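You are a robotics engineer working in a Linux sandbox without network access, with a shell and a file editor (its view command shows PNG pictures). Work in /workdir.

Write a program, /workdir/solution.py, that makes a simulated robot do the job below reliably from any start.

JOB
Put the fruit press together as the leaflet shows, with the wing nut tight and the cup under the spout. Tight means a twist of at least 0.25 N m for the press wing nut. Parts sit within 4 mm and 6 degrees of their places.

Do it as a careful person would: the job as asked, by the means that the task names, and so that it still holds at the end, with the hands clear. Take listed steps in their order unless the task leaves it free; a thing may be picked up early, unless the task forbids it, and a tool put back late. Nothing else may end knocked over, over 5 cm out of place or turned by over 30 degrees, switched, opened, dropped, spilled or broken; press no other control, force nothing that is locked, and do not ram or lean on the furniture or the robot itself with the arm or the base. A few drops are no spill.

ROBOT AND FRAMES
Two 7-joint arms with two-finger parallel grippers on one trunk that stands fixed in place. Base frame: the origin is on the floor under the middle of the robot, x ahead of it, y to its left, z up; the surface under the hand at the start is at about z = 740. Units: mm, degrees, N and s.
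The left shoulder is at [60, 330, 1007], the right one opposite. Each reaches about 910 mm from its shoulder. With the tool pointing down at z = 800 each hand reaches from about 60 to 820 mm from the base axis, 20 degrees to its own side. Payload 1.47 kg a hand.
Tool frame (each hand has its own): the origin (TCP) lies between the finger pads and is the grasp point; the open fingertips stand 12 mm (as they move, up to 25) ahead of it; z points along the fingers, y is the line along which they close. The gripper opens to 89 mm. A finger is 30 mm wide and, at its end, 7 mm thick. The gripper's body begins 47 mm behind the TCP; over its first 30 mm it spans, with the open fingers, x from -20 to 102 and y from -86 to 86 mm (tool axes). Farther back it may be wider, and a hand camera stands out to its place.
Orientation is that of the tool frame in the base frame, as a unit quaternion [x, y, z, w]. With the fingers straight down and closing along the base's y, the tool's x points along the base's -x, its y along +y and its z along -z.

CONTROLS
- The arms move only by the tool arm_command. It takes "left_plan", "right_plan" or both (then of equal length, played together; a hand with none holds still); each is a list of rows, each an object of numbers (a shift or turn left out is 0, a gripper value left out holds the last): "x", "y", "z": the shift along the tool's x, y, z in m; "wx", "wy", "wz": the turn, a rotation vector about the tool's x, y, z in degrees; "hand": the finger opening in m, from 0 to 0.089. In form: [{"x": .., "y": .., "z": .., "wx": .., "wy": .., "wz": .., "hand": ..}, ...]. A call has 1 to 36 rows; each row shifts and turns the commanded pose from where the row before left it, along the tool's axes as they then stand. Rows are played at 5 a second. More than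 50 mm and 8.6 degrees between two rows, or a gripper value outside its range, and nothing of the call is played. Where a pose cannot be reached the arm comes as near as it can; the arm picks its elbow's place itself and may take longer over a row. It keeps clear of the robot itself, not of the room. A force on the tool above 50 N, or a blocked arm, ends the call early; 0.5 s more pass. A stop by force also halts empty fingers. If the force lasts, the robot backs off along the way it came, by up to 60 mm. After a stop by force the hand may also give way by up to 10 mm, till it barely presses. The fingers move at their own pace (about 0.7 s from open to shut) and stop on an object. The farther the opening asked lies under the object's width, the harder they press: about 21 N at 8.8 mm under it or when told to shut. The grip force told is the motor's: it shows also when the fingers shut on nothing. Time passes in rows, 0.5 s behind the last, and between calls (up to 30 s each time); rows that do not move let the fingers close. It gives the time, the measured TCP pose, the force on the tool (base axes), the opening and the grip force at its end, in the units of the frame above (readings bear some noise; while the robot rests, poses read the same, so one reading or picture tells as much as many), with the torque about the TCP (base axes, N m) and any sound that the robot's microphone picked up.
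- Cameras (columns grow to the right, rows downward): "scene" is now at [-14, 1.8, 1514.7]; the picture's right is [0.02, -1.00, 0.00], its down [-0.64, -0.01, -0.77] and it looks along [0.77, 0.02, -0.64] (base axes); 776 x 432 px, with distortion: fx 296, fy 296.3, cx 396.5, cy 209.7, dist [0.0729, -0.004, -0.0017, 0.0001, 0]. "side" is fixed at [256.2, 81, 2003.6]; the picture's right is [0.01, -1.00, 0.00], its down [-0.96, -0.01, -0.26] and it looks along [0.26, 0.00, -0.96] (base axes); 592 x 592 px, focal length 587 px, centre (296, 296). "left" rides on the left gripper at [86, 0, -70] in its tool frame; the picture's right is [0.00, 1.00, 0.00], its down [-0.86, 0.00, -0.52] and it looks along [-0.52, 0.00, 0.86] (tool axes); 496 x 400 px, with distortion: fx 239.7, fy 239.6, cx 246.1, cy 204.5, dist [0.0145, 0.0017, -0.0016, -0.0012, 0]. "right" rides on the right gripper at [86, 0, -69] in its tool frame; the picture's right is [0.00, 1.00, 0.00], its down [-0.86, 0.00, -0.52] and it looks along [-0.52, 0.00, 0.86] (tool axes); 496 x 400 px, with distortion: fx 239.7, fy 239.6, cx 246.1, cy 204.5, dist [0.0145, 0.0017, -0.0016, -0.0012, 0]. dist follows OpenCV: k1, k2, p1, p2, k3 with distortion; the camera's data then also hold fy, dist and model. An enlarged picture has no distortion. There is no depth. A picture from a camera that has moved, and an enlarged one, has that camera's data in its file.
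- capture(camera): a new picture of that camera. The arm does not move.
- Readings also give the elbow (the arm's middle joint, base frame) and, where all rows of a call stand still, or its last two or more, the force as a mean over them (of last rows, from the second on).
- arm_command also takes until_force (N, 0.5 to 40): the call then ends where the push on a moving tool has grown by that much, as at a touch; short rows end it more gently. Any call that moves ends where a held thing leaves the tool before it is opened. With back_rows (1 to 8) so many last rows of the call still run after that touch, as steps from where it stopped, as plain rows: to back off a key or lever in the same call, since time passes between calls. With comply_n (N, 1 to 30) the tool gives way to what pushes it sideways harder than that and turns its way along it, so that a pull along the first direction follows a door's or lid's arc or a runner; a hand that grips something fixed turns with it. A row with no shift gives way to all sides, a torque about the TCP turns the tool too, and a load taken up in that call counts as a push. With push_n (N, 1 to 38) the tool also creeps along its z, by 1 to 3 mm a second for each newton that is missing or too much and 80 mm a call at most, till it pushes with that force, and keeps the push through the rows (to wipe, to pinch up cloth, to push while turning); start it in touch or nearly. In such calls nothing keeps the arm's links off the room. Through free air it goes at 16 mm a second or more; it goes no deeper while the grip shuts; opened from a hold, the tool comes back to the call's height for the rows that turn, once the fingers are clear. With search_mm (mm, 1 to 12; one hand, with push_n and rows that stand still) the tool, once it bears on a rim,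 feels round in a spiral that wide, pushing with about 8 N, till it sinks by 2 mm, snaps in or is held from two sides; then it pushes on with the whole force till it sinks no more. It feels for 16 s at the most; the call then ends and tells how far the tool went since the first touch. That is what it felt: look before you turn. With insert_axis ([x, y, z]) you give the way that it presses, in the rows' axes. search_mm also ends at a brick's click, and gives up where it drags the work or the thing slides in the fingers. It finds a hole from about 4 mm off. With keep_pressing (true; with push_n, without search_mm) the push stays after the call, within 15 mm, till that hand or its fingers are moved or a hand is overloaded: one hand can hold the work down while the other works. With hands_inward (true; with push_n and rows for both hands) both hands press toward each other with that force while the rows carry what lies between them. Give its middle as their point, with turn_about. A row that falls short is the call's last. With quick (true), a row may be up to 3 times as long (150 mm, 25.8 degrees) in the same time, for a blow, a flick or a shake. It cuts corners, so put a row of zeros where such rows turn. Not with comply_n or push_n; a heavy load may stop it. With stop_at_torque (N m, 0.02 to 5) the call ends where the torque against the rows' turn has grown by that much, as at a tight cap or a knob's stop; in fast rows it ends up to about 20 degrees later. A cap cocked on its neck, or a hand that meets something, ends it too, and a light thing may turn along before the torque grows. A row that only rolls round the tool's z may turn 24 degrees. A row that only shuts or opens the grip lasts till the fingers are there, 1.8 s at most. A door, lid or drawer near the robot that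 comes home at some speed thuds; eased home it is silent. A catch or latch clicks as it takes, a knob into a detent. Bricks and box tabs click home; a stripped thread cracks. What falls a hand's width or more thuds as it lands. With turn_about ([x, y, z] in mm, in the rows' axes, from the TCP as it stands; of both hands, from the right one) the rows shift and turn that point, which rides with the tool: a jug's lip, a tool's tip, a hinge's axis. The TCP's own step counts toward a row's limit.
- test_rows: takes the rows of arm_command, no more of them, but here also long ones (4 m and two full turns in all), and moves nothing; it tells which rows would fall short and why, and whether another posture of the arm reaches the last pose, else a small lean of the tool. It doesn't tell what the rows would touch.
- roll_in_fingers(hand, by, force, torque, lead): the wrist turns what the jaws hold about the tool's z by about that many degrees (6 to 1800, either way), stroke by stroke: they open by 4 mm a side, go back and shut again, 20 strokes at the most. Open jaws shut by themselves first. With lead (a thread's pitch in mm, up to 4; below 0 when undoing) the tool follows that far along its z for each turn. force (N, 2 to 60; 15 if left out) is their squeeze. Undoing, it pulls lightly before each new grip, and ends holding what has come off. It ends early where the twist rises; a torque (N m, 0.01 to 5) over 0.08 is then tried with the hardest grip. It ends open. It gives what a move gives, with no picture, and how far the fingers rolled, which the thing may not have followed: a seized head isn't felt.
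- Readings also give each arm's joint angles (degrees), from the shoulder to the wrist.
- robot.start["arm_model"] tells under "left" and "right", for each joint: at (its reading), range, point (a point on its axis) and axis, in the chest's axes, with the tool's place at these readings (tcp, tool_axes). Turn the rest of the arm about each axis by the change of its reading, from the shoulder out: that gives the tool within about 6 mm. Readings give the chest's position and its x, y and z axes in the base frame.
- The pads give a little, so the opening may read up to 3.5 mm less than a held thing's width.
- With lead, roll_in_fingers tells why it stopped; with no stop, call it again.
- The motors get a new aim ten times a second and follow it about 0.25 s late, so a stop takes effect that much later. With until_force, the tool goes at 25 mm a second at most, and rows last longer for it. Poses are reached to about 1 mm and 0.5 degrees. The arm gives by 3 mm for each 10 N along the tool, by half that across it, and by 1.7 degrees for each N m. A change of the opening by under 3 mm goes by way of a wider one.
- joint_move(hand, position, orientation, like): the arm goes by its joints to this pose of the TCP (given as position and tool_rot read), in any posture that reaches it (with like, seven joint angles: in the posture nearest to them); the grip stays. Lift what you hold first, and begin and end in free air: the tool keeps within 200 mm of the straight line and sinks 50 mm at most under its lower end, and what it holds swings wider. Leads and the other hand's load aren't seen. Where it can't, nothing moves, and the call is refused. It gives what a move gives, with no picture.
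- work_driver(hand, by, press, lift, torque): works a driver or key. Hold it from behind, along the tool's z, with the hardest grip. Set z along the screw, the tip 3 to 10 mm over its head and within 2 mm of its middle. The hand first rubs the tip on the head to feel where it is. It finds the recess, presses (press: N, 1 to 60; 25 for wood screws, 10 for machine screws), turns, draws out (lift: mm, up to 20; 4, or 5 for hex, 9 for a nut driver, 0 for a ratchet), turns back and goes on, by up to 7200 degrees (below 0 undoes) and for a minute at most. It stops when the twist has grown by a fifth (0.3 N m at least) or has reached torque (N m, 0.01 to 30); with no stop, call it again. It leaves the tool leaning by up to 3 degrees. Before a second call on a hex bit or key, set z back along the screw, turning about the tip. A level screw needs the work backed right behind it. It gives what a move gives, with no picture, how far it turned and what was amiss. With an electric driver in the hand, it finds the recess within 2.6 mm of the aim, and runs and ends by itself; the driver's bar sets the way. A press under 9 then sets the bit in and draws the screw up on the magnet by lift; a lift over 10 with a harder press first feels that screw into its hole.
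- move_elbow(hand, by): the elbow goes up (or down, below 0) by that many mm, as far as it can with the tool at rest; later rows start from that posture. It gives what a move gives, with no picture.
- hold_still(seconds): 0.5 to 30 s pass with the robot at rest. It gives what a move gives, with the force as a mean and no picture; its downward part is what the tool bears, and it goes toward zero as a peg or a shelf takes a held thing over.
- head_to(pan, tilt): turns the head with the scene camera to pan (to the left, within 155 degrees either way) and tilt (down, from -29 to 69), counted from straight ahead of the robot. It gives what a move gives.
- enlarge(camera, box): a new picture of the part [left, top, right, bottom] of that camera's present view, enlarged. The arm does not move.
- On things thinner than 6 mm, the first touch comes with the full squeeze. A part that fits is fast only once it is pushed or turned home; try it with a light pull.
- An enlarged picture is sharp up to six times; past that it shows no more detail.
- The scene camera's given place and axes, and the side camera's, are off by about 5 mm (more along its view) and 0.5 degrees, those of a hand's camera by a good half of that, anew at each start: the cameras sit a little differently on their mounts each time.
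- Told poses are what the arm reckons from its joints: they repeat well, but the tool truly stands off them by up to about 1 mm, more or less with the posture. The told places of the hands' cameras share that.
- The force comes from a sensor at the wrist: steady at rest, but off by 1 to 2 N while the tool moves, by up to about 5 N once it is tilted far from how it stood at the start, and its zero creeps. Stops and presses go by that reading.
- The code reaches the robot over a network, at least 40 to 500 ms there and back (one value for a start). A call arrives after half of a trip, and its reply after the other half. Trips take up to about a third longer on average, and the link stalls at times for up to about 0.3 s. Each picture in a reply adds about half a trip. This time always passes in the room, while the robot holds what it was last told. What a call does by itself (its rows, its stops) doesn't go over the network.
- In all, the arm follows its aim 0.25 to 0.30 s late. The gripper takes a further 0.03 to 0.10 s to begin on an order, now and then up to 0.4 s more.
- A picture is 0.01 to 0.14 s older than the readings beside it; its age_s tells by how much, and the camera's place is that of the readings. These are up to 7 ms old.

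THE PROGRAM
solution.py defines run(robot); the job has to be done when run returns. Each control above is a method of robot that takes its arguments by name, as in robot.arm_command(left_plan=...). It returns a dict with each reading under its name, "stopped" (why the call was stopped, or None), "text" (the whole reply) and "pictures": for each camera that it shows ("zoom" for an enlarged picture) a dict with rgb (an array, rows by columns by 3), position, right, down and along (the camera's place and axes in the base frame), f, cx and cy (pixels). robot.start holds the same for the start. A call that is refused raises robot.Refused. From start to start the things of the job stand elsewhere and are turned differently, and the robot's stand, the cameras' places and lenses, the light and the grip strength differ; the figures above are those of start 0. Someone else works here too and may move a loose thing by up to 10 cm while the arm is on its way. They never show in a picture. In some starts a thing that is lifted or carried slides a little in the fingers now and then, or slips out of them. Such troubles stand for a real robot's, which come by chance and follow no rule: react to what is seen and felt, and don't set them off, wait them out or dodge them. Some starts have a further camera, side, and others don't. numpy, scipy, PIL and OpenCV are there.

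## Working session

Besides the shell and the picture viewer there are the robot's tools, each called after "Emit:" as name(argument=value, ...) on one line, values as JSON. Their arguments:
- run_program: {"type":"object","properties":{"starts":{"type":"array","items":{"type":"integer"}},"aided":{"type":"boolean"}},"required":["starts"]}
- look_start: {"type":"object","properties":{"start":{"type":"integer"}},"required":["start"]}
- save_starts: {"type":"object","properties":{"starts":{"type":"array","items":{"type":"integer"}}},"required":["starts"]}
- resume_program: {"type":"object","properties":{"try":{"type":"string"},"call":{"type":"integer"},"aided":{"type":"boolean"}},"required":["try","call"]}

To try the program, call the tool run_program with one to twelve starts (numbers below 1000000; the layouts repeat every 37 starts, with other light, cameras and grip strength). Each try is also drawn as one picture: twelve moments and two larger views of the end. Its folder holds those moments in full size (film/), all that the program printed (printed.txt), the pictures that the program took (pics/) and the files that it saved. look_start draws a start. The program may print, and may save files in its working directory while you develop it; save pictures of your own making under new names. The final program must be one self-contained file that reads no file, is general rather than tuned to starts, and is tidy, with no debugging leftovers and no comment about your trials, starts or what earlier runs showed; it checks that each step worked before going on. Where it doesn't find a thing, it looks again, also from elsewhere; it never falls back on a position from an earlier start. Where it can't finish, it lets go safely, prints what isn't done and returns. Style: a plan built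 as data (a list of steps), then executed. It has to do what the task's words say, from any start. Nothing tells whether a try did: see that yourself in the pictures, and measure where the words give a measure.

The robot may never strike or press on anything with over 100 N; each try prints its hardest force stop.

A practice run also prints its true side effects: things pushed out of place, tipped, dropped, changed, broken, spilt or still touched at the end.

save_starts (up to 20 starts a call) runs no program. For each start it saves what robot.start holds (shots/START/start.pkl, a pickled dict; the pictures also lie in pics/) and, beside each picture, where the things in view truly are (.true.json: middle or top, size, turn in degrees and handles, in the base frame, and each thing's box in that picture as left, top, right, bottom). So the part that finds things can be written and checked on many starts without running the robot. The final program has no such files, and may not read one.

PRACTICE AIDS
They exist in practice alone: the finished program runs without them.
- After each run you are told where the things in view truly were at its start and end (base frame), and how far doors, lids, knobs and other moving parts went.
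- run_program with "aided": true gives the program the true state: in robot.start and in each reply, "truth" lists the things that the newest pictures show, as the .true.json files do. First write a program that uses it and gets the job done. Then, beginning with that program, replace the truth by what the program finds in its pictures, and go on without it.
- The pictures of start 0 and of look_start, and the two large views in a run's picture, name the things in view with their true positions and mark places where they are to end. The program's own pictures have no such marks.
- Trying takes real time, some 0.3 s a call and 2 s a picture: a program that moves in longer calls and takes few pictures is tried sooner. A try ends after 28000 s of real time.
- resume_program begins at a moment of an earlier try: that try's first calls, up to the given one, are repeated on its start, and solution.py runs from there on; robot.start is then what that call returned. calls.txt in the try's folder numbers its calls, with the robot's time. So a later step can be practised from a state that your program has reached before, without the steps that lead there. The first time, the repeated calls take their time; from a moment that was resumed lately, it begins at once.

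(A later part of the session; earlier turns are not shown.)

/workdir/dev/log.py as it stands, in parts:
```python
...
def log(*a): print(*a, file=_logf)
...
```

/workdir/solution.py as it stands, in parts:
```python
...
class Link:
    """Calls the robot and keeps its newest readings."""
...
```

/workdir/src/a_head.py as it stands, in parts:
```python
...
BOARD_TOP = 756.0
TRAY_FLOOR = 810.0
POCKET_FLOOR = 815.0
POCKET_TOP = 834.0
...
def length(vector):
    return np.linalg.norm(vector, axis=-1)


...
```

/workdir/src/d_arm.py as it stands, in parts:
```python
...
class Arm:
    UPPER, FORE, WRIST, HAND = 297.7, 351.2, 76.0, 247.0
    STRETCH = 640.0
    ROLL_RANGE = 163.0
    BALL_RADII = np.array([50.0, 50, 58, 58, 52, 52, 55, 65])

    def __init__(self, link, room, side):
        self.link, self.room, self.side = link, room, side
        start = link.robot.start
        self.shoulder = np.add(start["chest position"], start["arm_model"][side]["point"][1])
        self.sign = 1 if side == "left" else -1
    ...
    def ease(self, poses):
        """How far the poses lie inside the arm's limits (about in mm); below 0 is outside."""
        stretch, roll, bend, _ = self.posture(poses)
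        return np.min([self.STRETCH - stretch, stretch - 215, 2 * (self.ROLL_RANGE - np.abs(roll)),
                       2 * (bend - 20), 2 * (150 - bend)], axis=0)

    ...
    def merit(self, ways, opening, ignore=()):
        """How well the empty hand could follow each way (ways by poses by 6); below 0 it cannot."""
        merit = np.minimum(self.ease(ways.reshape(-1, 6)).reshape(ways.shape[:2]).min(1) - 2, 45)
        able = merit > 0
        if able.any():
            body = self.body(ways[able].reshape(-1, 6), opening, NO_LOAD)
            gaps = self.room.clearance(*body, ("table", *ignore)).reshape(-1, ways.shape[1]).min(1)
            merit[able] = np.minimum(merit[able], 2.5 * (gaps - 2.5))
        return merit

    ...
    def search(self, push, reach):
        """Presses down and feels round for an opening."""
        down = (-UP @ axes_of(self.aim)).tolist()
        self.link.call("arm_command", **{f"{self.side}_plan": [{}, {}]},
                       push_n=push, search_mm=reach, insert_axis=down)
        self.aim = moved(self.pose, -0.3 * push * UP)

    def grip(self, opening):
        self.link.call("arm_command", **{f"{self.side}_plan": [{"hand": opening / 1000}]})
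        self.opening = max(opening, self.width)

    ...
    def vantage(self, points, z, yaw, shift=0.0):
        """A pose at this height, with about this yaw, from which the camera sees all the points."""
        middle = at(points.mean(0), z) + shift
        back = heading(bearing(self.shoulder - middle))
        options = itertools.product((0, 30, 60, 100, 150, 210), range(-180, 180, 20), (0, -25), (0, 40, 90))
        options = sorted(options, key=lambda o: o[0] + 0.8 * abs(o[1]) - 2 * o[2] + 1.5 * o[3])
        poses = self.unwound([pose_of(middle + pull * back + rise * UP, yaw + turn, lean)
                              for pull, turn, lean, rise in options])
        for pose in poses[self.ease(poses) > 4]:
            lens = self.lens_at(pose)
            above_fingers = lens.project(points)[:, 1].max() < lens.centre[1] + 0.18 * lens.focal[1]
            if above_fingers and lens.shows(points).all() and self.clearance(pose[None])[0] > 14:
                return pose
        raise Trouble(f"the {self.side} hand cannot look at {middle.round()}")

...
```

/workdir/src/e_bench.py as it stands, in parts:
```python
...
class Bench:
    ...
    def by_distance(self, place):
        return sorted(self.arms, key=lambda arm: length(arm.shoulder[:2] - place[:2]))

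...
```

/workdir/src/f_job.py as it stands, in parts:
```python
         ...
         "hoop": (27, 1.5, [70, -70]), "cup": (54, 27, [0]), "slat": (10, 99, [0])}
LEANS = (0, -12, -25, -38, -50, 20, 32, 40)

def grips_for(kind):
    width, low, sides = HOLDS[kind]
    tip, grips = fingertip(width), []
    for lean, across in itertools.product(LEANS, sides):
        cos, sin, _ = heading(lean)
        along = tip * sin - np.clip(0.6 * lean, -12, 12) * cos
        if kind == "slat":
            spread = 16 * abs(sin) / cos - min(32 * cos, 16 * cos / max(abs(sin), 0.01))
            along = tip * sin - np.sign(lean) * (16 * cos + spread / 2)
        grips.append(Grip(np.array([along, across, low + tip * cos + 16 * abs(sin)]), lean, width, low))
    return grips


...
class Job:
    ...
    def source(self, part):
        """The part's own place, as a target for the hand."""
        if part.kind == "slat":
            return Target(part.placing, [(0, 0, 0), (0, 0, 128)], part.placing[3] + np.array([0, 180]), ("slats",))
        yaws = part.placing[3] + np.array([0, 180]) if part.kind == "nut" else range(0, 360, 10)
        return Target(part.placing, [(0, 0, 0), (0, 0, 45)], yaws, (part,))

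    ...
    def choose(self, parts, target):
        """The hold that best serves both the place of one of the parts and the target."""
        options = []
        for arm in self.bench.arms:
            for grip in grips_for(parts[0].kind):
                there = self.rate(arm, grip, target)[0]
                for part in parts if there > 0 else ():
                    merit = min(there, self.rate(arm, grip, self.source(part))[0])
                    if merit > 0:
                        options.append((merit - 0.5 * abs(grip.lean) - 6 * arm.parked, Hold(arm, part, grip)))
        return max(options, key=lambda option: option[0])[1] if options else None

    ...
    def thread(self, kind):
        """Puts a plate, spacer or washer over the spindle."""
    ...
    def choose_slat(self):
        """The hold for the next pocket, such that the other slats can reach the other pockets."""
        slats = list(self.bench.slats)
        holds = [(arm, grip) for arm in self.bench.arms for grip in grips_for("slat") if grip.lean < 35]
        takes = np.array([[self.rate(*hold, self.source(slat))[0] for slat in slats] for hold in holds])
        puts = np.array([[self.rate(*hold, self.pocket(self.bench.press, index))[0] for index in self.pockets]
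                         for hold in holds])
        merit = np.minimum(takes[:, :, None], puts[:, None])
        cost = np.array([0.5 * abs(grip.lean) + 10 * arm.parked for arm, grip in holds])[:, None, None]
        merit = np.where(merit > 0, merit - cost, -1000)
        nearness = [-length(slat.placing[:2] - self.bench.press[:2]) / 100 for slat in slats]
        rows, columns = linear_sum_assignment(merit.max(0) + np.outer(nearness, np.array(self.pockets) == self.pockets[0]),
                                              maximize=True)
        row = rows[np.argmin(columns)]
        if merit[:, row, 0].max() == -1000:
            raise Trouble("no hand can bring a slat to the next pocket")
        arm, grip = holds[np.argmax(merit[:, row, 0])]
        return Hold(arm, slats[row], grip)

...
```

```bash
cd /workdir && for f in dev/dry.py dev/drysteps.py dev/dryall.sh dev/e.py dev/log.py dev/lib.py dev/mk.sh dev/vt.py; do echo "## $f"; cat $f; done; ls runs; ls start0/pics
```

```text
## dev/dry.py
# kinematic dry run of the planning on saved layouts (dev only): python3 dev/dry.py seed jitter starts...
exec(open('/workdir/dev/lib.py').read())
import time, copy, traceback
LAY=pickle.load(open('/workdir/tmp/layouts.pkl','rb'))
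class Fake:
    class Refused(Exception): pass
    def __init__(s,n):
        s.start=pickle.load(open(f'/workdir/shots/{n}/start.pkl','rb')); s.r={k:v for k,v in s.start.items() if k!='pictures'}; s.t=0; s.calls=0; s.pics=0
    def out(s,stopped=None):
        s.calls+=1; s.t+=0.9
        for a in s.job.bench.arms:
            s.r[a.side+'_elbow']=np.array(a.posture(a.aim[None])[3][0,-1]); s.r[a.side+'_joint angles']=[0]*7
        return dict(s.r,stopped=stopped)
    def arm_command(s,**k):
        for h in('left','right'):
            for row in k.get(h+'_plan',[]):
                R=Rotation.from_quat(s.r[h+'_tool_rot']); d=np.array([row.get(c,0) for c in 'xyz'])*1000; w=np.array([row.get('w'+c,0) for c in 'xyz'])
                assert length(d)<=50 and (length(w)<=8.6 or length(w[:2])<1e-6 and abs(w[2])<=24),(d,w)
                s.r[h+'_position']=s.r[h+'_position']+R.apply(d); s.r[h+'_tool_rot']=(R*Rotation.from_rotvec(w,degrees=True)).as_quat(); s.t+=max(0.2,length(d)/25*('until_force' in k))
                if 'hand' in row: s.r[h+'_grip_width']=row['hand']*1000 or s.w
        return s.out()
    def joint_move(s,hand,position,orientation,like): s.r[hand+'_position']=np.array(position); s.r[hand+'_tool_rot']=orientation; s.t+=2.5; return s.out()
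    def move_elbow(s,**k): s.t-=0.9; return s.out()
def stub(job,robot,d):
    b=job.bench
    def find_press():
        job.clear_hands(); b.set_press(d['press'].copy())
    def survey():
        job.clear_hands(); b.room.things.pop('unseen',None)
        for p in d['leaflet']: b.room.things['leaflet']=[Leaflet(p,p[3])]
        b.put_rack(d['rack'].copy())
        for k in b.wanted:
            for p in d[k]: b.put(Part(k,p),p.copy())
    b.find_press=find_press; b.survey=survey
    for a in b.arms:
        def look(points=None): robot.pics+=1
        a.look=look; a.search=lambda *x:None
    g=globals()
    def spot(views,shape,centre,half,z=TABLE): return [np.array(centre,float).copy()]
    g['spot']=spot; g['fit']=lambda views,outline,guess,freedom,spans=None,mount=None:(guess.copy(),1.0,mount)
    take=Job.take
    def take2(hold,*a,**k):
        robot.w=hold.grip.width; job.note.append('%s%s%+d'%(hold.part.kind[:2],hold.arm.side[0].upper(),hold.grip.lean) if hold.part.kind!='slat' else '%s%s'%(hold.arm.side[0].upper(),hold.grip.lean or '')); return take(job,hold,*a,**k)
    job.take=take2; job.note=[]
def layout(n,rng,jit):
    d=copy.deepcopy(LAY[n])
    if n==4: d['cup']=[placing_of((225,-271))]
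    if jit:
        sh=np.r_[rng.uniform(-jit,jit)*0.5,rng.uniform(-jit,jit)*1.5,0,0,0,0]
        for k,v in d.items():
            for p in (v if isinstance(v,list) else [v]): p+=sh
    return d
if __name__=='__main__':
    rng=np.random.default_rng(int(sys.argv[1]))
    for n in map(int,sys.argv[3:]):
        d=layout(n,rng,float(sys.argv[2])); robot=Fake(n); job=robot.job=Job(robot); stub(job,robot,d); t=time.time(); res='ok'
        exec(open('/workdir/dev/drysteps.py').read())
        print(n,d['press'][:2].round(),res,'sim%d calls%d pics%d cpu%d'%(robot.t,robot.calls,robot.pics,time.time()-t),' '.join(job.note),flush=True)
## dev/drysteps.py
try:
    job.look_around()
    for k in ('plate','spacer','spacer','spacer'): job.thread(k)
    for _ in range(12): job.stand_slat()
    job.fit_hoop(); job.thread('washer'); job.start_nut(); job.room.things['nut']=[Prism(d['press'],985,46)]; job.release(20,40); job.set_cup(); job.clear_hands()
except Trouble as e: res='TROUBLE '+str(e)
## dev/dryall.sh
#!/bin/bash
cd /workdir; export OMP_NUM_THREADS=1 OPENBLAS_NUM_THREADS=1
(timeout 560 python3 dev/dry.py $1 $2 0 2 4 6 7 8 10 12 14 16 > tmp/d1.txt 2>&1 &  timeout 560 python3 dev/dry.py $1 $2 1 3 5 9 11 13 15 17 18 19 > tmp/d2.txt 2>&1; wait); sort -n tmp/d1.txt tmp/d2.txt
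## dev/e.py
def run(robot):
    b = Bench(robot); L, R = b.arms; b.room.things.pop("unseen")
    def show(a, what, t0):
        r = b.link.readings; st, ro, be, balls = a.posture(a.aim[None])
        print(what, "t%.1f real%.1f" % (r["time_s"], _tm.time() - t0), (a.pose - a.aim).round(1), np.round(r[a.side + "_joint angles"]).astype(int), "elbow off", (a.reading("elbow") - balls[0, -1]).round())
    def jm(a, pose):
        t0 = _tm.time(); pose = a.unwound(pose)[0]
        st, ro, be, balls = a.posture(pose[None]); s = 1 if a.side == "left" else -1
        wrist = balls[0, 2:4].mean(0); az = bearing(wrist - a.shoulder); el = balls[0, -1] - a.shoulder
        like = [-s * az, np.degrees(np.arctan2(el @ heading(az), el[2])) - 10, 0, 203 - np.degrees(np.arccos((a.UPPER**2 + a.FORE**2 - st[0]**2) / (2 * a.UPPER * a.FORE))), 0, be[0], s * ro[0]]
        try: r = b.link.call("joint_move", hand=a.side, position=pose[:3].tolist(), orientation=Rotation.from_matrix(axes_of(pose)).as_quat().tolist(), like=[float(v) for v in like])
        except Trouble as e: print(e); return
        a.aim = pose; show(a, "jm like %s" % np.round(like).astype(int), t0)
        return r
    r = jm(L, pose_of([187, 602, 1200], 65, -15)); print([l for l in r["text"].split("\n") if not l.startswith(("left", "right", "chest"))])
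    jm(R, pose_of([272, -542, 1200], -45, -15))
    jm(R, pose_of([449, 116, 1030], -66, 0))
    jm(R, pose_of([449, 116, 1030], 160, 0))
    jm(R, pose_of([449, 100, 1005], 160, 0))
    jm(R, pose_of([348, -361, 860], 120, 40))
    t0 = _tm.time(); R.move(pose_of([348, -361, 1050], 120, 40), R.unwound(pose_of([449, 116, 1050], 180, 40))[0]); show(R, "rows", t0)
    t0 = _tm.time(); b.link.call("move_elbow", hand="right", by=150); show(R, "elbow", t0)
    t0 = _tm.time(); R.move(pose_of([272, -542, 1200], -45, -15)); show(R, "rows", t0)
    t0 = _tm.time(); b.link.call("move_elbow", hand="right", by=250); show(R, "elbow", t0)
    jm(L, pose_of([534, 364, 1000], 90, 0))
    for k in range(2):
        for p in (pose_of([449, 180, 1060], -90, 0), pose_of([534, 364, 1000], 90, 0)):
            t0 = _tm.time(); L.play([*between(L.aim, p, 110, 22), p], quick=True); show(L, "quick", t0)
    t0 = _tm.time(); b.link.call("hold_still", seconds=10); show(L, "hold", t0)
## dev/log.py

# ======== dev only
import pickle as _pk, time as _tm
_logf = open('log.txt', 'w', buffering=1)
def log(*a): print(*a, file=_logf)
_call = Link.call
def _logged(self, control, **a):
    r = _call(self, control, **a)
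    Link.n = getattr(Link, "n", 0) + 1
    for k, p in r.get("pictures", {}).items():
        q = dict(p); q["cam"] = a.get("camera"); q["readings"] = {k: v for k, v in self.readings.items() if k not in ("pictures", "text", "truth", "arm_model")}
        _pk.dump(q, open("p%03d.pkl" % Link.n, "wb"))
    if control == "arm_command":
        h = "left" if "left_plan" in a else "right"
        e = Rotation.from_quat(r[h + "_tool_rot"]).as_euler("ZYX", degrees=True); e[2] = wrap(e[2] - 180)
        extra = [l for l in r["text"].split("\n") if not l.startswith(("left", "right", "time_s", "chest", "head", "stopped in"))]
        log("  #%d t%.0f %s n%d %s p%s e%s F%s M%s w%s q%s %s %s" % (Link.n, r["time_s"], h[0], len(a[h + "_plan"]), {k: v for k, v in a.items() if "plan" not in k} or "", r[h + "_position"], e.round(1), r[h + "_force"], r[h + "_moment"], r[h + "_grip_width"], np.round(r[h + "_joint angles"]).astype(int).tolist(), (r["stopped"] or "")[:110], extra or ""))
    else:
        log("  #%d %s %s" % (Link.n, control, {k: v for k, v in a.items() if "plan" not in k}))
    return r
Link.call = _logged
np.set_printoptions(suppress=True, linewidth=200)
## dev/lib.py
import glob as _g, pickle, sys, json
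for _f in sorted(_g.glob('/workdir/src/[a-z]_*.py')): exec(compile(open(_f).read(), _f, 'exec'))
sys.path.insert(0,'/workdir/dev')
from vt import sheet
np.set_printoptions(suppress=True, linewidth=200, precision=2)
def LV(f, mount=None):
    p=pickle.load(open(f,'rb')); v=View(p,mount); v.rgb=p['rgb']; v.p=p; return v
def draw(v, edges, k=1, col=(0,255,0)):
    im=(255*(v.rgb[:,:,::-1]/255.)**0.7).astype('u1'); im=cv2.resize(im,None,fx=k,fy=k,interpolation=cv2.INTER_CUBIC)
    for u in v.project(edges[:,:3]):
        if np.abs(u).max()<3000: cv2.circle(im,(int(round(((u[0]+.5)*k-.5)*16)),int(round(((u[1]+.5)*k-.5)*16))),14,col,-1,cv2.LINE_AA,4)
    return im
## dev/mk.sh
#!/bin/bash
cat "$@" > /workdir/solution.py
## dev/vt.py
import pickle, cv2, numpy as np
def load(f): return pickle.load(open(f,'rb'))
def proj(p, P):
    A=np.array([p['right'],p['down'],p['along']]); v=(np.asarray(P,float)-p['position'])@A.T
    x=v[...,0]/v[...,2]; y=v[...,1]/v[...,2]
    if p.get('dist') is not None:
        k1,k2,p1,p2,k3=p['dist']; r=x*x+y*y; g=1+k1*r+k2*r*r
        x,y=x*g+2*p1*x*y+p2*(r+2*x*x), y*g+p1*(r+2*y*y)+2*p2*x*y
    return np.stack([p['f']*x+p['cx'],p.get('fy',p['f'])*y+p['cy']],-1)
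def back(p,u,z):
    u=np.asarray(u,float); d=(u[0]-p['cx'])/p['f']*p['right']+(u[1]-p['cy'])/p['f']*p['down']+p['along']
    return p['position']+d*(z-p['position'][2])/d[2]
def ortho(p,c,z,half,s):
    g=np.arange(-half,half,s); X=c[0]-g[:,None]+0*g[None]; Y=c[1]-g[None]+0*g[:,None]
    u=proj(p,np.stack([X,Y,0*X+z],-1)).astype('f4')
    return cv2.remap(p['rgb'][:,:,::-1],u[...,0],u[...,1],cv2.INTER_CUBIC)
def sheet(files,out,cols=3,scale=1.0,gamma=1.0):
    ims=[cv2.imread(f) if isinstance(f,str) else f for f in files]
    h=max(i.shape[0] for i in ims); w=max(i.shape[1] for i in ims)
    ims=[cv2.copyMakeBorder(i,0,h-i.shape[0],0,w-i.shape[1],0) for i in ims]
    while len(ims)%cols: ims.append(0*ims[0])
    m=np.vstack([np.hstack(ims[i:i+cols]) for i in range(0,len(ims),cols)])
    if gamma!=1: m=(255*(m/255.)**gamma).astype('u1')
    if scale!=1: m=cv2.resize(m,None,fx=scale,fy=scale,interpolation=cv2.INTER_AREA if scale<1 else cv2.INTER_CUBIC)
    cv2.imwrite(out,m)
if __name__=='__main__':
    import sys
    sheet(sys.argv[4:],'/workdir/tmp/s.png',int(sys.argv[1]),float(sys.argv[2]),float(sys.argv[3]))
002_start0
003_start19
004_start19
005_start19
006_start19
007_start1
007_start2
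007_start4
007_start7
008_start3
009_start3
000_left.json
000_left.png
000_right.json
000_right.png
000_scene.json
000_scene.png
000_side.json
000_side.png
```

View /workdir/start0/pics/000_scene.png

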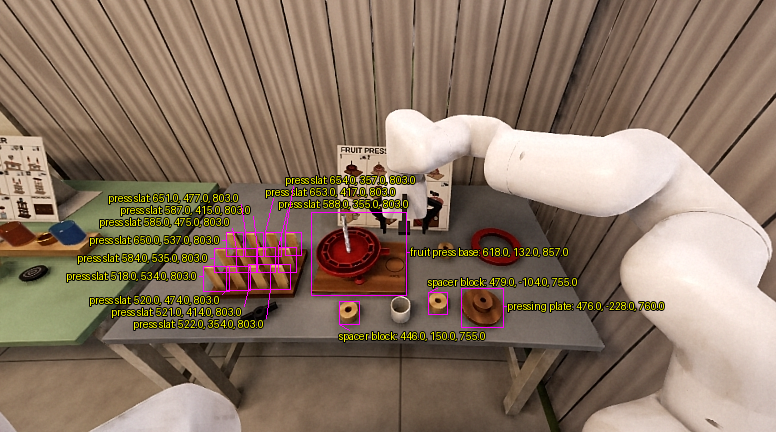

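```bash
cd /workdir && python3 - <<'E'
import re
def sub(f,a,b):
    s=open(f).read(); assert s.count(a)==1,(f,a,s.count(a)); open(f,'w').write(s.replace(a,b))
f='src/d_arm.py'
sub(f,"STRETCH = 640.0","STRETCH = 646.0")
sub(f,".min(1) - 2, 45)",".min(1) - 1, 35)")
sub(f,"2.5 * (gaps - 2.5))","4 * (gaps - 2.5))")
sub(f,"options = itertools.product((0, 30, 60, 100, 150, 210), range(-180, 180, 20), (0, -25), (0, 40, 90))","pulls = (0, 30, 60, 100, 150, 210, -50, -100)\n        options = itertools.product(pulls, range(-180, 180, 20), (0, -25), (0, 40, 90))")
sub(f,"key=lambda o: o[0] + 0.8","key=lambda o: abs(o[0]) + 0.8")
sub(f,"poses[self.ease(poses) > 4]","poses[self.ease(poses) > 8]")
f='src/f_job.py'
sub(f,"[(0, 0, 0), (0, 0, 128)]","[(0, 0, 0), (0, 0, 22)]")
sub(f,"merit - 0.5 * abs(grip.lean) - 6 * arm.parked","merit - 0.7 * abs(grip.lean) - reach - 4 * arm.parked")
sub(f,"                    if merit > 0:\n                        options","                    reach = length(part.placing[:2] - arm.shoulder[:2]) / 25\n                    if merit > 0:\n                        options")
sub(f,"cost = np.array([0.5 * abs(grip.lean) + 10","cost = np.array([0.7 * abs(grip.lean) + 10")
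sub(f,"for lean, across in itertools.product(LEANS, sides):","for lean, across in itertools.product(LEANS, sides):")
sub(f,"LEANS = (0, -12, -25, -38, -50, 20, 32, 40)","LEANS = (0, -12, -25, -38, 20, 32, 40)")
sub(f,"nearness = [-length(slat.placing[:2] - self.bench.press[:2]) / 100 for slat in slats]","shoulder = self.bench.by_distance(self.bench.rack)[0].shoulder\n        nearness = [-length(slat.placing[:2] - shoulder[:2]) / 20 for slat in slats]")
E
dev/dryall.sh 0 0
```

```text
0 [618. 170.] ok sim563 calls269 pics27 cpu20 plR+40 spR+40 spL+40 spR-25 L L L L L L L L L L L L hoR+20 waL-12 nuL-12 cuL+20
1 [460. -90.] ok sim506 calls255 pics27 cpu25 plR+40 spR+40 spR+40 spL+0 L L L L L L L L L L L L hoR+0 waR+0 nuR+0 cuR+20
2 [399. 286.] ok sim551 calls255 pics27 cpu26 plR+40 spR+40 spR+40 spL+0 L L L L L L L L L L L L hoR+0 waR-12 nuL-12 cuL+20
3 [450. 115.] ok sim533 calls254 pics27 cpu26 plR+40 spR+40 spR+40 spL+0 L L L L L L L L L L L L hoR+0 waL-12 nuL+32 cuL+20
4 [ 393. -329.] ok sim513 calls256 pics27 cpu28 plR+40 spR+40 spR+40 spR-12 R R R R R R R R R R R R hoR+0 waR+32 nuR+0 cuR+40
5 [504. 185.] ok sim554 calls264 pics27 cpu25 plR+40 spR+40 spR+40 spR-12 L L L L L L L L L L L L hoR+0 waL+20 nuL+20 cuR+20
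6 [410. 260.] ok sim520 calls246 pics27 cpu28 plR+40 spR+40 spR+40 spL+0 L L L L L L L L L L L L hoL+0 waL+20 nuL+0 cuL+20
7 [ 666. -120.] ok sim571 calls273 pics27 cpu21 plR+40 spR+40 spR+40 spR-12 R-25 R-12 R R R-12 R32 R-38 L32 L-25 L20 L20 R hoR+0 waR-12 nuL-25 cuR+0
8 [407. 201.] ok sim534 calls257 pics27 cpu35 plR+40 spR+40 spL+40 spL+0 L L L L L L L L L L L L hoR+0 waL-12 nuL+32 cuL+20
9 [673.  -1.] TROUBLE no hand can bring a slat to the next pocket sim312 calls132 pics16 cpu10 plR+40 spR+40 spR+40 spR+20 L L L-12 L-25 L32
10 [541. 210.] ok sim547 calls267 pics27 cpu24 plR+40 spR+40 spL+40 spL-25 L L L L L L L L L L L-12 L20 hoR-25 waL-12 nuL+20 cuL+20
11 [404. 162.] ok sim552 calls259 pics27 cpu27 plR+40 spR+40 spR+40 spL+0 R-12 L-12 L L L L L L L L L L hoR+0 waR+0 nuL+20 cuL+20
12 [460. 310.] ok sim527 calls245 pics27 cpu33 plR+40 spR+40 spL+40 spL+0 L L L L L L L L L L L L hoL+0 waL+20 nuL+20 cuL+20
13 [442. 312.] ok sim506 calls257 pics27 cpu28 plR+40 spL+40 spL+40 spL+32 L L L L L L L L L L L L hoL+0 waL-12 nuL+20 cuL+20
14 [413.  74.] ok sim562 calls266 pics27 cpu30 plR+40 spR+40 spL+40 spR+0 L L L L L L L L L L L L hoR-12 waL+20 nuR+0 cuR+32
15 [498.  25.] ok sim541 calls255 pics27 cpu32 plR+40 spR+40 spR+40 spR+0 R-12 R L L L L L L L L L L hoR+0 waR-12 nuR+20 cuR+20
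16 [493. 207.] ok sim536 calls259 pics27 cpu31 plR+40 spL+40 spL+40 spL+0 L L L L L L L L L L L L hoR+0 waL+0 nuL+20 cuL+20
17 [516. 329.] ok sim506 calls243 pics27 cpu33 plL+40 spL+40 spL+40 spL+0 L L L L L L L L L L L L hoL+0 waL+0 nuL-12 cuL+20
18 [672.  34.] ok sim579 calls274 pics27 cpu25 plR+40 spR+40 spR+40 spR+20 L L-12 L-12 L-25 R-25 R-38 L32 L-12 L-12 L L L hoR-12 waL-12 nuL+20 cuR+0
19 [517. 183.] ok sim535 calls256 pics27 cpu30 plR+40 spR+40 spL+40 spL+0 L L L L L L L L L L L L hoR+0 waL+20 nuL+20 cuL+20
```

```bash
cd /workdir && cat >> dev/log.py <<'E'
import sys as _sys, types as _ty, io as _io, base64 as _b64, zlib as _zl, traceback as _tb
def _register():
    m = _ty.ModuleType("sol"); m.__dict__.update(globals()); _sys.modules["sol"] = m
    for v in list(globals().values()):
        if isinstance(v, type) and v.__module__ in (__name__, "builtins", "sol") and v.__name__ in globals() and getattr(v, "__qualname__", "") not in dir(__builtins__) and not v.__module__.startswith(("scipy", "coll")):
            try: v.__module__ = "sol"
            except TypeError: pass
def save_state(job):
    _register(); link = job.bench.link; robot, readings = link.robot, link.readings; link.robot = link.readings = None
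    ims = [a.lens.image for a in job.bench.arms]
    for a in job.bench.arms: a.lens.image = None
    try: _pk.dump(job, open("state_%d.pkl" % Link.n, "wb"))
    finally: link.robot, link.readings = robot, readings
    log("STATE", Link.n)
def load_state(robot):
    _register(); job = _pk.loads(_zl.decompress(_b64.b64decode(STATE))); Link.n = STATE_N
    job.bench.link.robot, job.bench.link.readings = robot, robot.start
    return job
def truth(job, *names):
    for t in job.bench.link.readings.get("truth", []):
        if any(n in t.get("name", "") for n in names): log("   truth", t)
E
cat > dev/mk.sh <<'E'
#!/bin/bash
# dev/mk.sh runfile [statefile]
cd /workdir
cat src/[a-z]_*.py dev/log.py > solution.py
if [ -n "$2" ]; then python3 - "$2" >> solution.py <<'P'
import sys,base64,zlib,re
print('STATE = %r\nSTATE_N = %s'%(base64.b64encode(zlib.compress(open(sys.argv[1],'rb').read())),re.search(r'state_(\d+)',sys.argv[1]).group(1)))
P
else echo "STATE = None" >> solution.py; fi
cat $1 >> solution.py
python3 -m py_compile solution.py
E
cat > dev/e.py <<'E'
def run(robot):
    job = Job(robot) if STATE is None else load_state(robot)
    steps = [("look", job.look_around), ("plate", lambda: job.thread("plate"))] + [("spacer", lambda: job.thread("spacer"))] * 3 + [("slat", job.stand_slat)] * 3
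    for name, step in steps:
        log("==", name); t = _tm.time()
        try: step()
        except Exception as e:
            print(name, "failed:", e); log(_tb.format_exc()); break
        log("real %.0f" % (_tm.time() - t)); save_state(job)
        if name == "look": log([(a.side, a.press, a.mount) for a in job.bench.arms], [(p.kind, p.placing[:4].round(1)) for p in job.bench.parts], job.bench.rack)
E
dev/mk.sh dev/e.py
```

```text
(no output)
```

Emit:
run_program(starts=[1], aided=true)

```text
start 1: the program ran to its end; ended at 93 s after 40 calls; force stops 0; side effects: press plate is still touched; picture: runs/010_start1/film.png
truly, at the start (base frame, mm): fruit press base middle [460.0, -128.0, 857.0], turned -90.0 degrees; press slat middle [406.0, 264.0, 803.0], turned -78.0 degrees; press slat middle [418.0, 206.0, 803.0], turned -78.0 degrees; press slat middle [431.0, 147.0, 803.0], turned -78.0 degrees; press slat middle [443.0, 88.0, 803.0], turned -78.0 degrees; press slat middle [471.0, 278.0, 803.0], turned -78.0 degrees; press slat middle [483.0, 219.0, 803.0], turned -78.0 degrees; press slat middle [495.0, 161.0, 803.0], turned -78.0 degrees; press slat middle [508.0, 102.0, 803.0], turned -78.0 degrees; press slat middle [535.0, 292.0, 803.0], turned -78.0 degrees; press slat middle [548.0, 233.0, 803.0], turned -78.0 degrees; press slat middle [560.0, 174.0, 803.0], turned -78.0 degrees; press slat middle [572.0, 116.0, 803.0], turned -78.0 degrees; pressing plate middle [275.0, -552.0, 760.0], turned -68.0 degrees; spacer block middle [310.0, -121.0, 755.0], turned 178.0 degrees; spacer block middle [468.0, -339.0, 755.0], turned -25.0 degrees
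truly, at the end (base frame, mm): fruit press base middle [460.0, -128.0, 857.0], turned -90.0 degrees; press slat middle [406.0, 264.0, 803.0], turned -78.0 degrees; press slat middle [418.0, 206.0, 803.0], turned -78.0 degrees; press slat middle [431.0, 147.0, 803.0], turned -78.0 degrees; press slat middle [443.0, 88.0, 803.0], turned -78.0 degrees; press slat middle [471.0, 278.0, 803.0], turned -78.0 degrees; press slat middle [483.0, 219.0, 803.0], turned -78.0 degrees; press slat middle [495.0, 161.0, 803.0], turned -78.0 degrees; press slat middle [508.0, 102.0, 803.0], turned -78.0 degrees; press slat middle [535.0, 292.0, 803.0], turned -78.0 degrees; press slat middle [548.0, 233.0, 803.0], turned -78.0 degrees; press slat middle [560.0, 174.0, 803.0], turned -78.0 degrees; press slat middle [572.0, 116.0, 803.0], turned -78.0 degrees; pressing plate middle [460.0, -89.0, 836.0], turned 44.0 degrees; spacer block middle [310.0, -121.0, 755.0], turned 178.0 degrees; spacer block middle [468.0, -339.0, 755.0], turned -25.0 degrees
plate failed: the plate does not go home
```

```bash
cd /workdir && cut -c1-330 runs/010_start1/log.txt; ls runs/010_start1
```

```text
== look
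  #1 t2 l n4  p[443.6, 130.8, 1129.7] e[180.   0.   0.] F[0.2, 0.2, 0.1] M[-0.03, 0.02, 0.0] w88.8 q[52, -8, -22, 99, -3, 89, -150]  
  #2 joint_move {'hand': 'left', 'position': [186.68547852220982, 601.892336110995, 1200.0], 'orientation': [0.836176115077814, 0.5327029357136193, 0.11008467397291996, -0.0701316719588359], 'like': [-65.0, -40.70576833549755, 0.0, 117.34312994348491, 0.0, 88.59177205041837, 0.0]}
  #3 t6 r n3  p[425.8, -181.3, 1130.0] e[179.9   0.1  -0. ] F[-0.1, 0.1, 0.1] M[-0.02, -0.02, -0.01] w88.8 q[84, -25, -46, 105, -18, 92, -141]  
  #4 joint_move {'hand': 'right', 'position': [355.34232590366236, -382.0944533000791, 1200.0], 'orientation': [0.9876721143508956, -0.08641011328638344, 0.13002950065171942, 0.011376107230962256], 'like': [-9.999999999999996, -40.70576833549755, 0.0, 117.34312994348491, 0.0, 88.59177205041837, -5.329070518200751e-15]}
  #5 head_to {'pan': 0.0, 'tilt': 55.0}
  #6 capture {'camera': 'scene'}
  #7 enlarge {'camera': 'scene', 'box': [314, 163, 535, 286]}
  #8 joint_move {'hand': 'right', 'position': [464.72727272727445, -83.09090909090585, 1130.0], 'orientation': [0.7453568896515085, -0.6666656636193505, -4.082149855264418e-17, 4.563994645670734e-17], 'like': [31.379524417555903, 0.7741119531238976, 0.0, 89.46936931938508, 0.0, 89.9852800943792, 115.0]}
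  #9 t18 r n4  p[464.8, -83.5, 1019.1] e[-83.7  -0.1  -0.1] F[-0.2, -0.2, -0.3] M[0.02, -0.02, 0.01] w88.8 q[25, -1, 6, 109, 0, 72, 115]  
  #10 enlarge {'camera': 'right', 'box': [113, 20, 380, 235]}
  #11 t22 r n16  p[509.5, -155.1, 1071.4] e[31.6 -0.1 -0.1] F[0.1, -0.1, 0.0] M[0.02, 0.0, 0.0] w88.8 q[20, 0, 2, 99, 0, 80, -10]  
  #12 enlarge {'camera': 'right', 'box': [61, 27, 293, 214]}
  #13 t26 r n16  p[464.4, -83.1, 1020.2] e[146.5   0.3   0. ] F[0.1, -0.1, 0.1] M[0.01, 0.01, 0.01] w88.8 q[24, -1, 7, 109, 0, 72, -115]  
  #14 enlarge {'camera': 'right', 'box': [113, 18, 381, 234]}
  #15 t28 r n4  p[464.6, -83.1, 1129.9] e[146.4  -0.   -0.1] F[-0.2, 0.0, -0.2] M[0.0, -0.05, 0.01] w88.8 q[24, 0, 7, 90, 0, 90, -115]  
  #16 joint_move {'hand': 'right', 'position': [186.68547852220982, -601.892336110995, 1200.0], 'orientation': [0.836176115077814, -0.5327029357136194, 0.1100846739729199, 0.07013167195883602], 'like': [-65.0, -40.70576833549756, 0.0, 117.34312994348491, 0.0, 88.59177205041837, -0.0]}
  #17 joint_move {'hand': 'left', 'position': [418.1279187284987, -46.92540143037343, 1130.0], 'orientation': [-0.16111365204924422, 0.9869358596805342, 6.043239207607537e-17, -9.865365914052365e-18], 'like': [46.45691506197864, 10.632311976343114, 0.0, 77.28373905575872, 0.0, 92.3120884924448, -114.99999999999997]}
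  #18 t36 l n5  p[460.2, -90.5, 1020.1] e[-161.4   -0.     0.1] F[0.2, -0.3, -0.4] M[0.03, 0.03, 0.0] w88.8 q[43, 21, 5, 81, -2, 78, -114]  
  #19 enlarge {'camera': 'left', 'box': [112, 18, 380, 233]}
  #20 t40 l n16  p[398.9, -149.7, 1069.5] e[-46.7   0.2   0.2] F[0.0, 0.2, -0.2] M[-0.05, -0.01, 0.0] w88.8 q[60, 24, -8, 68, 3, 88, 6]  
  #21 enlarge {'camera': 'left', 'box': [59, 24, 294, 213]}
  #22 t44 l n16  p[460.0, -90.6, 1020.1] e[68.5  0.1  0.1] F[-0.1, -0.2, 0.2] M[0.02, -0.01, 0.01] w88.8 q[67, 23, -26, 81, 10, 79, 109]  
  #23 enlarge {'camera': 'left', 'box': [112, 18, 380, 234]}
  #24 t46 l n5  p[417.7, -46.3, 1130.4] e[68.4  0.2  0.1] F[0.3, -0.1, -0.1] M[0.02, 0.03, -0.01] w88.8 q[68, 11, -26, 77, 5, 92, 111]  
  #25 joint_move {'hand': 'left', 'position': [186.68547852220982, 601.892336110995, 1200.0], 'orientation': [0.836176115077814, 0.5327029357136193, 0.11008467397291996, -0.0701316719588359], 'like': [-65.0, -40.70576833549755, 0.0, 117.34312994348491, 0.0, 88.59177205041837, 0.0]}
  #26 head_to {'pan': -11.188715813100842, 'tilt': 55.0}
  #27 capture {'camera': 'scene'}
  #28 enlarge {'camera': 'scene', 'box': [89, 150, 463, 359]}
  #29 enlarge {'camera': 'scene', 'box': [339, 128, 652, 303]}
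real 72
STATE 29
[('left', array([460.03331796, -89.94160188, 740.        , 270.14689253,   0.        ,   0.        ]), array([-2.52609199,  1.91008984, -0.93980345,  0.28580548,  0.19802315,  0.01290945])), ('right', array([460.00624933, -90.98954537, 740.        , 269.98867968,   0.        ,   0.        ]), array([ 0.54947575,  2.60902023, -0.
== plate
  #30 joint_move {'hand': 'right', 'position': [268.00624933135714, -558.9895453690812, 1130.0], 'orientation': [0.9063077870366499, -0.42261826174069944, -2.5877905075098294e-17, 5.549534652183772e-17], 'like': [-47.73536272233954, -30.77667915481434, 0.0, 118.64791611497637, 0.0, 92.3568905775377, 2.2646372776604693]}
  #31 t64 r n7  p[268.0, -559.5, 897.7] e[-50.2   0.    0. ] F[-0.4, -0.1, 0.0] M[0.02, -0.05, 0.0] w88.8 q[-45, -27, -3, 154, -2, 52, 4]  
  #32 enlarge {'camera': 'right', 'box': [144, 76, 347, 240]}
  #33 t66 r n7  p[279.3, -556.8, 816.6] e[-49.8  40.1  -0.2] F[0.7, -1.0, -1.4] M[0.22, 0.16, 0.01] w74.1 q[-44, 18, -4, 123, 2, 79, 1]  
  #34 t68 r n7 {'until_force': 5} p[279.0, -556.7, 784.8] e[-49.9  40.1  -0.1] F[0.6, -1.0, -1.4] M[0.22, 0.15, 0.0] w74.1 q[-44, 22, -4, 124, 3, 75, 0]  
  #35 t70 r n1  p[278.9, -556.8, 785.0] e[-50.3  40.   -0. ] F[0.4, -1.2, -1.3] M[0.26, 0.16, -0.01] w50.7 q[-44, 22, -4, 124, 3, 75, 1]  
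  #36 t71 r n3  p[279.1, -556.8, 830.3] e[-50.3  40.   -0. ] F[0.7, -1.2, -2.8] M[0.23, 0.13, -0.02] w50.7 q[-43, 16, -4, 123, 3, 81, 1]  
  #37 t77 r n21  p[462.4, -86.3, 1030.6] e[59.8 40.2 -0.2] F[-1.1, -3.0, -2.0] M[0.29, -0.1, -0.04] w50.7 q[17, 38, 39, 61, -31, 127, -12]  
  #38 t85 r n36 {'until_force': 10} p[463.1, -85.3, 860.7] e[59.9 40.1 -0.3] F[-1.3, -1.6, -2.2] M[0.29, -0.13, -0.02] w50.4 q[12, 44, 38, 81, -32, 104, -5] stopped in row 36 (right hand): the force on the tool changed by as much as was asked; the commanded pose now  
  #39 t92 r n2 {'push_n': 10, 'search_mm': 7, 'insert_axis': [0.6439320110569297, -0.0012242550078973014, 0.7650817383364041]} p[463.6, -83.7, 859.6] e[58.8 40.8 -0.4] F[-1.8, -3.1, 0.7] M[0.12, -0.06, -0.08] w50.4 q[13, 45, 37, 80, -32, 105, -4] stopped in row 2 (right hand): it sank and bears again, or is held from two sides; 
  #40 t93 r n2 {'until_force': 10} p[463.8, -83.4, 859.7] e[58.8 40.8 -0.4] F[-1.0, -2.9, -0.1] M[0.23, -0.07, -0.04] w50.4 q[14, 45, 37, 80, -32, 105, -4] stopped in row 2 (right hand): the force on the tool changed by as much as was asked; the commanded pose now l 
Traceback (most recent call last):
  File "solution.py", line 1408, in run
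    try: step()
         ~~~~^^
  File "solution.py", line 1405, in <lambda>
    steps = [("look", job.look_around), ("plate", lambda: job.thread("plate"))] + [("spacer", lambda: job.thread("spacer"))] * 3 + [("slat", job.stand_slat)] * 3
                                                          ~~~~~~~~~~^^^^^^^^^
  File "solution.py", line 1265, in thread
    self.insert(seat, 10)
    ~~~~~~~~~~~^^^^^^^^^^
  File "solution.py", line 1253, in insert
    raise Trouble(f"the {self.hold.part.kind} does not go home")
sol.Trouble: the plate does not go home

calls.txt
film
film.png
log.txt
p006.pkl
p007.pkl
p010.pkl
p012.pkl
p014.pkl
p019.pkl
p021.pkl
p023.pkl
p027.pkl
p028.pkl
p029.pkl
p032.pkl
pics
printed.txt
solution.py
state_29.pkl
```

View /workdir/runs/010_start1/film.png

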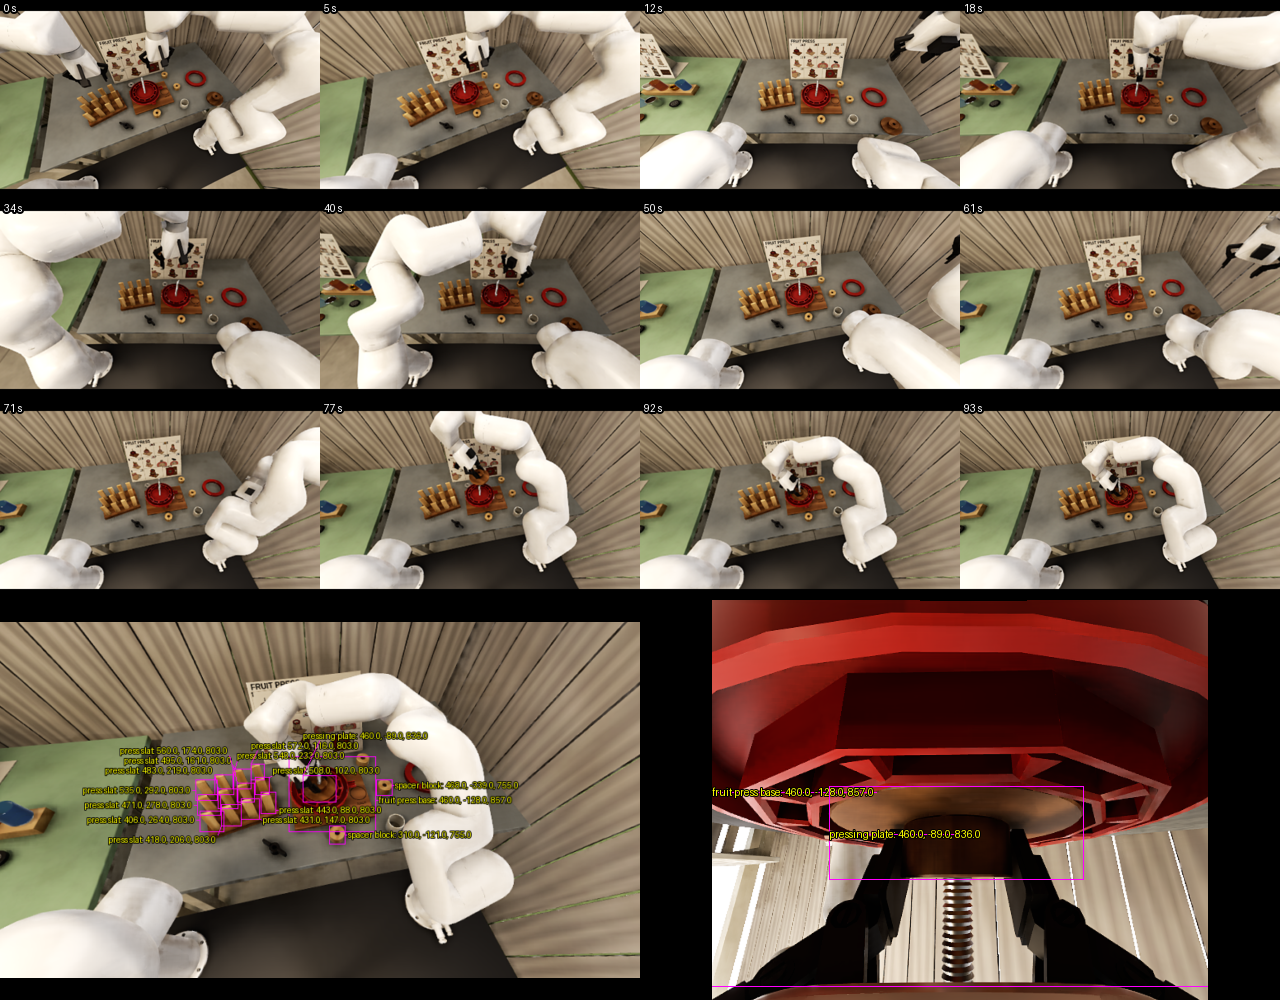

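```bash
cd /workdir && sed -i 's/^TRAY_FLOOR = 810.0/TRAY_FLOOR = 816.0/; s/^POCKET_FLOOR = 815.0/POCKET_FLOOR = 816.0/' src/a_head.py && cat > dev/e.py <<'E'
def run(robot):
    job = Job(robot) if STATE is None else load_state(robot)
    job.stack_top = 816.0
    steps = [("plate", lambda: job.thread("plate"))] + [("spacer", lambda: job.thread("spacer"))] * 3 + [("slat", job.stand_slat)] * 3
    for name, step in steps:
        log("==", name); t = _tm.time()
        try: step()
        except Exception as e:
            print(name, "failed:", e); log(_tb.format_exc()); break
        log("real %.0f" % (_tm.time() - t)); save_state(job)
E
python3 - <<'E'
s=open('/workdir/dev/log.py').read()
s=s.replace('''log("  #%d %s %s" % (Link.n, control, {k: v for k, v in a.items() if "plan" not in k}))''','''log("  #%d %s %s" % (Link.n, control, {k: np.round(v).tolist() if k in ("position", "pan") else v for k, v in a.items() if k not in ("orientation", "like")}), *([r["stopped"]] if r.get("stopped") else []))''')
s=s.replace('''{k: v for k, v in a.items() if "plan" not in k} or ""''','''{k[:7]: v for k, v in a.items() if "plan" not in k and k != "insert_axis"} or ""''')
s=s.replace('''(r["stopped"] or "")[:110]''','''(r["stopped"] or "").replace("the force on the tool changed by as much as was asked; the commanded pose now", "TOUCH@").split("@")[0].replace("stopped in ", "").replace(" (right hand)", "").replace(" (left hand)", "")[:200]''')
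s=s.replace('''w%s q%s %s %s"''','''w%s %s %s"''').replace(''' np.round(r[h + "_joint angles"]).astype(int).tolist(),''','')
s=s.replace("linewidth=200)","linewidth=200, precision=2)")
s+='''_fit = fit
def fit(views, outline, guess, *a, **k):
    r = _fit(views, outline, guess, *a, **k); log("   fit", outline.__name__, r[0][:6].round(1), "moved", (r[0] - guess)[:4].round(1), "share %.2f" % r[1]); return r
'''
open('/workdir/dev/log.py','w').write(s)
E
dev/mk.sh dev/e.py runs/010_start1/state_29.pkl; tail -5 runs/010_start1/calls.txt | cut -c1-200; sed -n 28,31p runs/010_start1/calls.txt | cut -c1-150
```

```text
36 71.2 s arm_command
37 76.9 s arm_command
38 84.8 s arm_command
39 91.6 s arm_command
40 92.8 s arm_command
28 51.4 s enlarge
29 51.5 s enlarge
30 61.0 s joint_move
31 63.9 s arm_command
```

Emit:
resume_program(try="010_start1", call=29, aided=true)

```text
start 1: the program ran to its end; ended at 94 s after 17 calls; force stops 0; side effects: none; picture: runs/011_start1/film.png
truly, at the start (base frame, mm): fruit press base middle [460.0, -128.0, 857.0], turned -90.0 degrees; press slat middle [406.0, 264.0, 803.0], turned -78.0 degrees; press slat middle [418.0, 206.0, 803.0], turned -78.0 degrees; press slat middle [431.0, 147.0, 803.0], turned -78.0 degrees; press slat middle [443.0, 88.0, 803.0], turned -78.0 degrees; press slat middle [471.0, 278.0, 803.0], turned -78.0 degrees; press slat middle [483.0, 219.0, 803.0], turned -78.0 degrees; press slat middle [495.0, 161.0, 803.0], turned -78.0 degrees; press slat middle [508.0, 102.0, 803.0], turned -78.0 degrees; press slat middle [535.0, 292.0, 803.0], turned -78.0 degrees; press slat middle [548.0, 233.0, 803.0], turned -78.0 degrees; press slat middle [560.0, 174.0, 803.0], turned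 -78.0 degrees; press slat middle [572.0, 116.0, 803.0], turned -78.0 degrees; pressing plate middle [275.0, -552.0, 760.0], turned -68.0 degrees; spacer block middle [310.0, -121.0, 755.0], turned 178.0 degrees; spacer block middle [468.0, -339.0, 755.0], turned -25.0 degrees
truly, at the end (base frame, mm): fruit press base middle [460.0, -128.0, 857.0], turned -90.0 degrees; press slat middle [406.0, 264.0, 803.0], turned -78.0 degrees; press slat middle [418.0, 206.0, 803.0], turned -78.0 degrees; press slat middle [431.0, 147.0, 803.0], turned -78.0 degrees; press slat middle [443.0, 88.0, 803.0], turned -78.0 degrees; press slat middle [471.0, 278.0, 803.0], turned -78.0 degrees; press slat middle [483.0, 219.0, 803.0], turned -78.0 degrees; press slat middle [495.0, 161.0, 803.0], turned -78.0 degrees; press slat middle [508.0, 102.0, 803.0], turned -78.0 degrees; press slat middle [535.0, 292.0, 803.0], turned -78.0 degrees; press slat middle [548.0, 233.0, 803.0], turned -78.0 degrees; press slat middle [560.0, 174.0, 803.0], turned -78.0 degrees; press slat middle [572.0, 116.0, 803.0], turned -78.0 degrees; pressing plate middle [460.0, -91.0, 836.0], turned 32.0 degrees; spacer block middle [287.0, -68.0, 755.0], turned 176.0 degrees; spacer block middle [468.0, -339.0, 755.0], turned -25.0 degrees
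spacer failed: the fingers met something on their way to the spacer
```

```bash
cd /workdir && cut -c1-260 runs/011_start1/log.txt | head -40; ls runs/011_start1; cat runs/011_start1/calls.txt | tail -3
```

```text
== plate
  #30 joint_move {'hand': 'right', 'position': [268.0, -559.0, 1130.0]}
  #31 t55 r n7  p[268.1, -559.1, 897.3] e[-50.1   0.1   0.2] F[-0.4, 0.2, 0.1] M[-0.02, -0.06, 0.02] w88.8  
  #32 enlarge {'camera': 'right', 'box': [145, 75, 349, 240]}
   fit plate_outline [ 275.  -552.7  740.     0.     0.     0. ] moved [1.  0.3 0.  0. ] share 0.76
  #33 t57 r n7  p[278.3, -557.0, 816.3] e[-50.1  39.7  -0.1] F[0.6, -0.8, -1.1] M[0.18, 0.12, 0.0] w74.1  
  #34 t59 r n7 {'until_f': 5} p[278.2, -556.7, 784.8] e[-50.   39.9  -0.2] F[0.5, -1.1, -1.1] M[0.21, 0.12, -0.01] w74.1  
  #35 t61 r n1  p[278.5, -556.8, 785.3] e[-50.1  39.9  -0. ] F[0.6, -0.8, -0.9] M[0.16, 0.17, -0.01] w50.7  
  #36 t62 r n3  p[278.5, -556.6, 830.1] e[-50.   40.1  -0. ] F[0.7, -1.2, -2.9] M[0.24, 0.16, -0.01] w50.7  
  #37 t68 r n20  p[463.2, -86.7, 1029.5] e[49.8 39.9 -0.2] F[-1.1, -2.6, -2.3] M[0.26, -0.08, -0.07] w50.7  
  #38 t76 r n35 {'until_f': 10} p[464.0, -86.7, 861.2] e[49.7 40.  -0.3] F[-1.4, -2.4, -0.3] M[0.23, -0.12, -0.08] w50.7 row 35: TOUCH 
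  #39 t77 r n1  p[464.0, -86.7, 861.2] e[49.7 40.  -0.3] F[-1.1, -2.7, -0.4] M[0.3, -0.1, -0.08] w69.9  
  #40 t78 r n5  p[463.6, -86.2, 1010.9] e[49.7 39.8 -0.3] F[-1.1, -2.6, -0.5] M[0.27, -0.09, -0.08] w70.5  
real 39
STATE 40
== spacer
  #41 t85 r n23  p[304.7, -125.2, 855.8] e[140.2  -0.1  -0.1] F[-0.1, -0.3, -0.1] M[0.05, -0.01, 0.0] w70.5  
  #42 enlarge {'camera': 'right', 'box': [181, 131, 310, 235]}
   fit spacer_outline [ 310.2 -122.1  740.     0.     0.     0. ] moved [ 0.2 -1.1  0.   0. ] share 0.96
  #43 t89 r n14  p[305.7, -119.7, 806.7] e[150.   39.7  -0.1] F[0.0, -0.4, 0.7] M[0.06, 0.05, 0.05] w76.5  
  #44 move_elbow {'hand': 'right', 'by': 200.0}
  #45 t93 r n8 {'until_f': 5} p[306.0, -120.4, 777.7] e[149.8  40.1  -0.3] F[0.3, -0.3, 0.7] M[0.04, 0.1, 0.01] w75.9 row 8: TOUCH 
  #46 t94 r n2  p[305.6, -119.7, 806.0] e[149.8  40.1  -0.3] F[0.0, -0.4, 0.8] M[0.08, 0.07, 0.05] w76.5  
Traceback (most recent call last):
  File "solution.py", line 1413, in run
    try: step()
         ~~~~^^
  File "solution.py", line 1410, in <lambda>
    steps = [("plate", lambda: job.thread("plate"))] + [("spacer", lambda: job.thread("spacer"))] * 3 + [("slat", job.stand_slat)] * 3
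                                                                           ~~~~~~~~~~^^^^^^^^^^
  File "solution.py", line 1263, in thread
    arm = self.fetch(kind, target(self.bench.press))
  File "solution.py", line 1226, in fetch
    self.take(hold)
    ~~~~~~~~~^^^^^^
  File "solution.py", line 1187, in take
    raise Trouble(f"the fingers met something on their way to the {part.kind}")
sol.Trouble: the fingers met something on their way to the spacer

calls.txt
film
film.png
log.txt
p032.pkl
p042.pkl
pics
printed.txt
solution.py
state_40.pkl
44 90.9 s move_elbow
45 93.2 s arm_command
46 94.3 s arm_command
```

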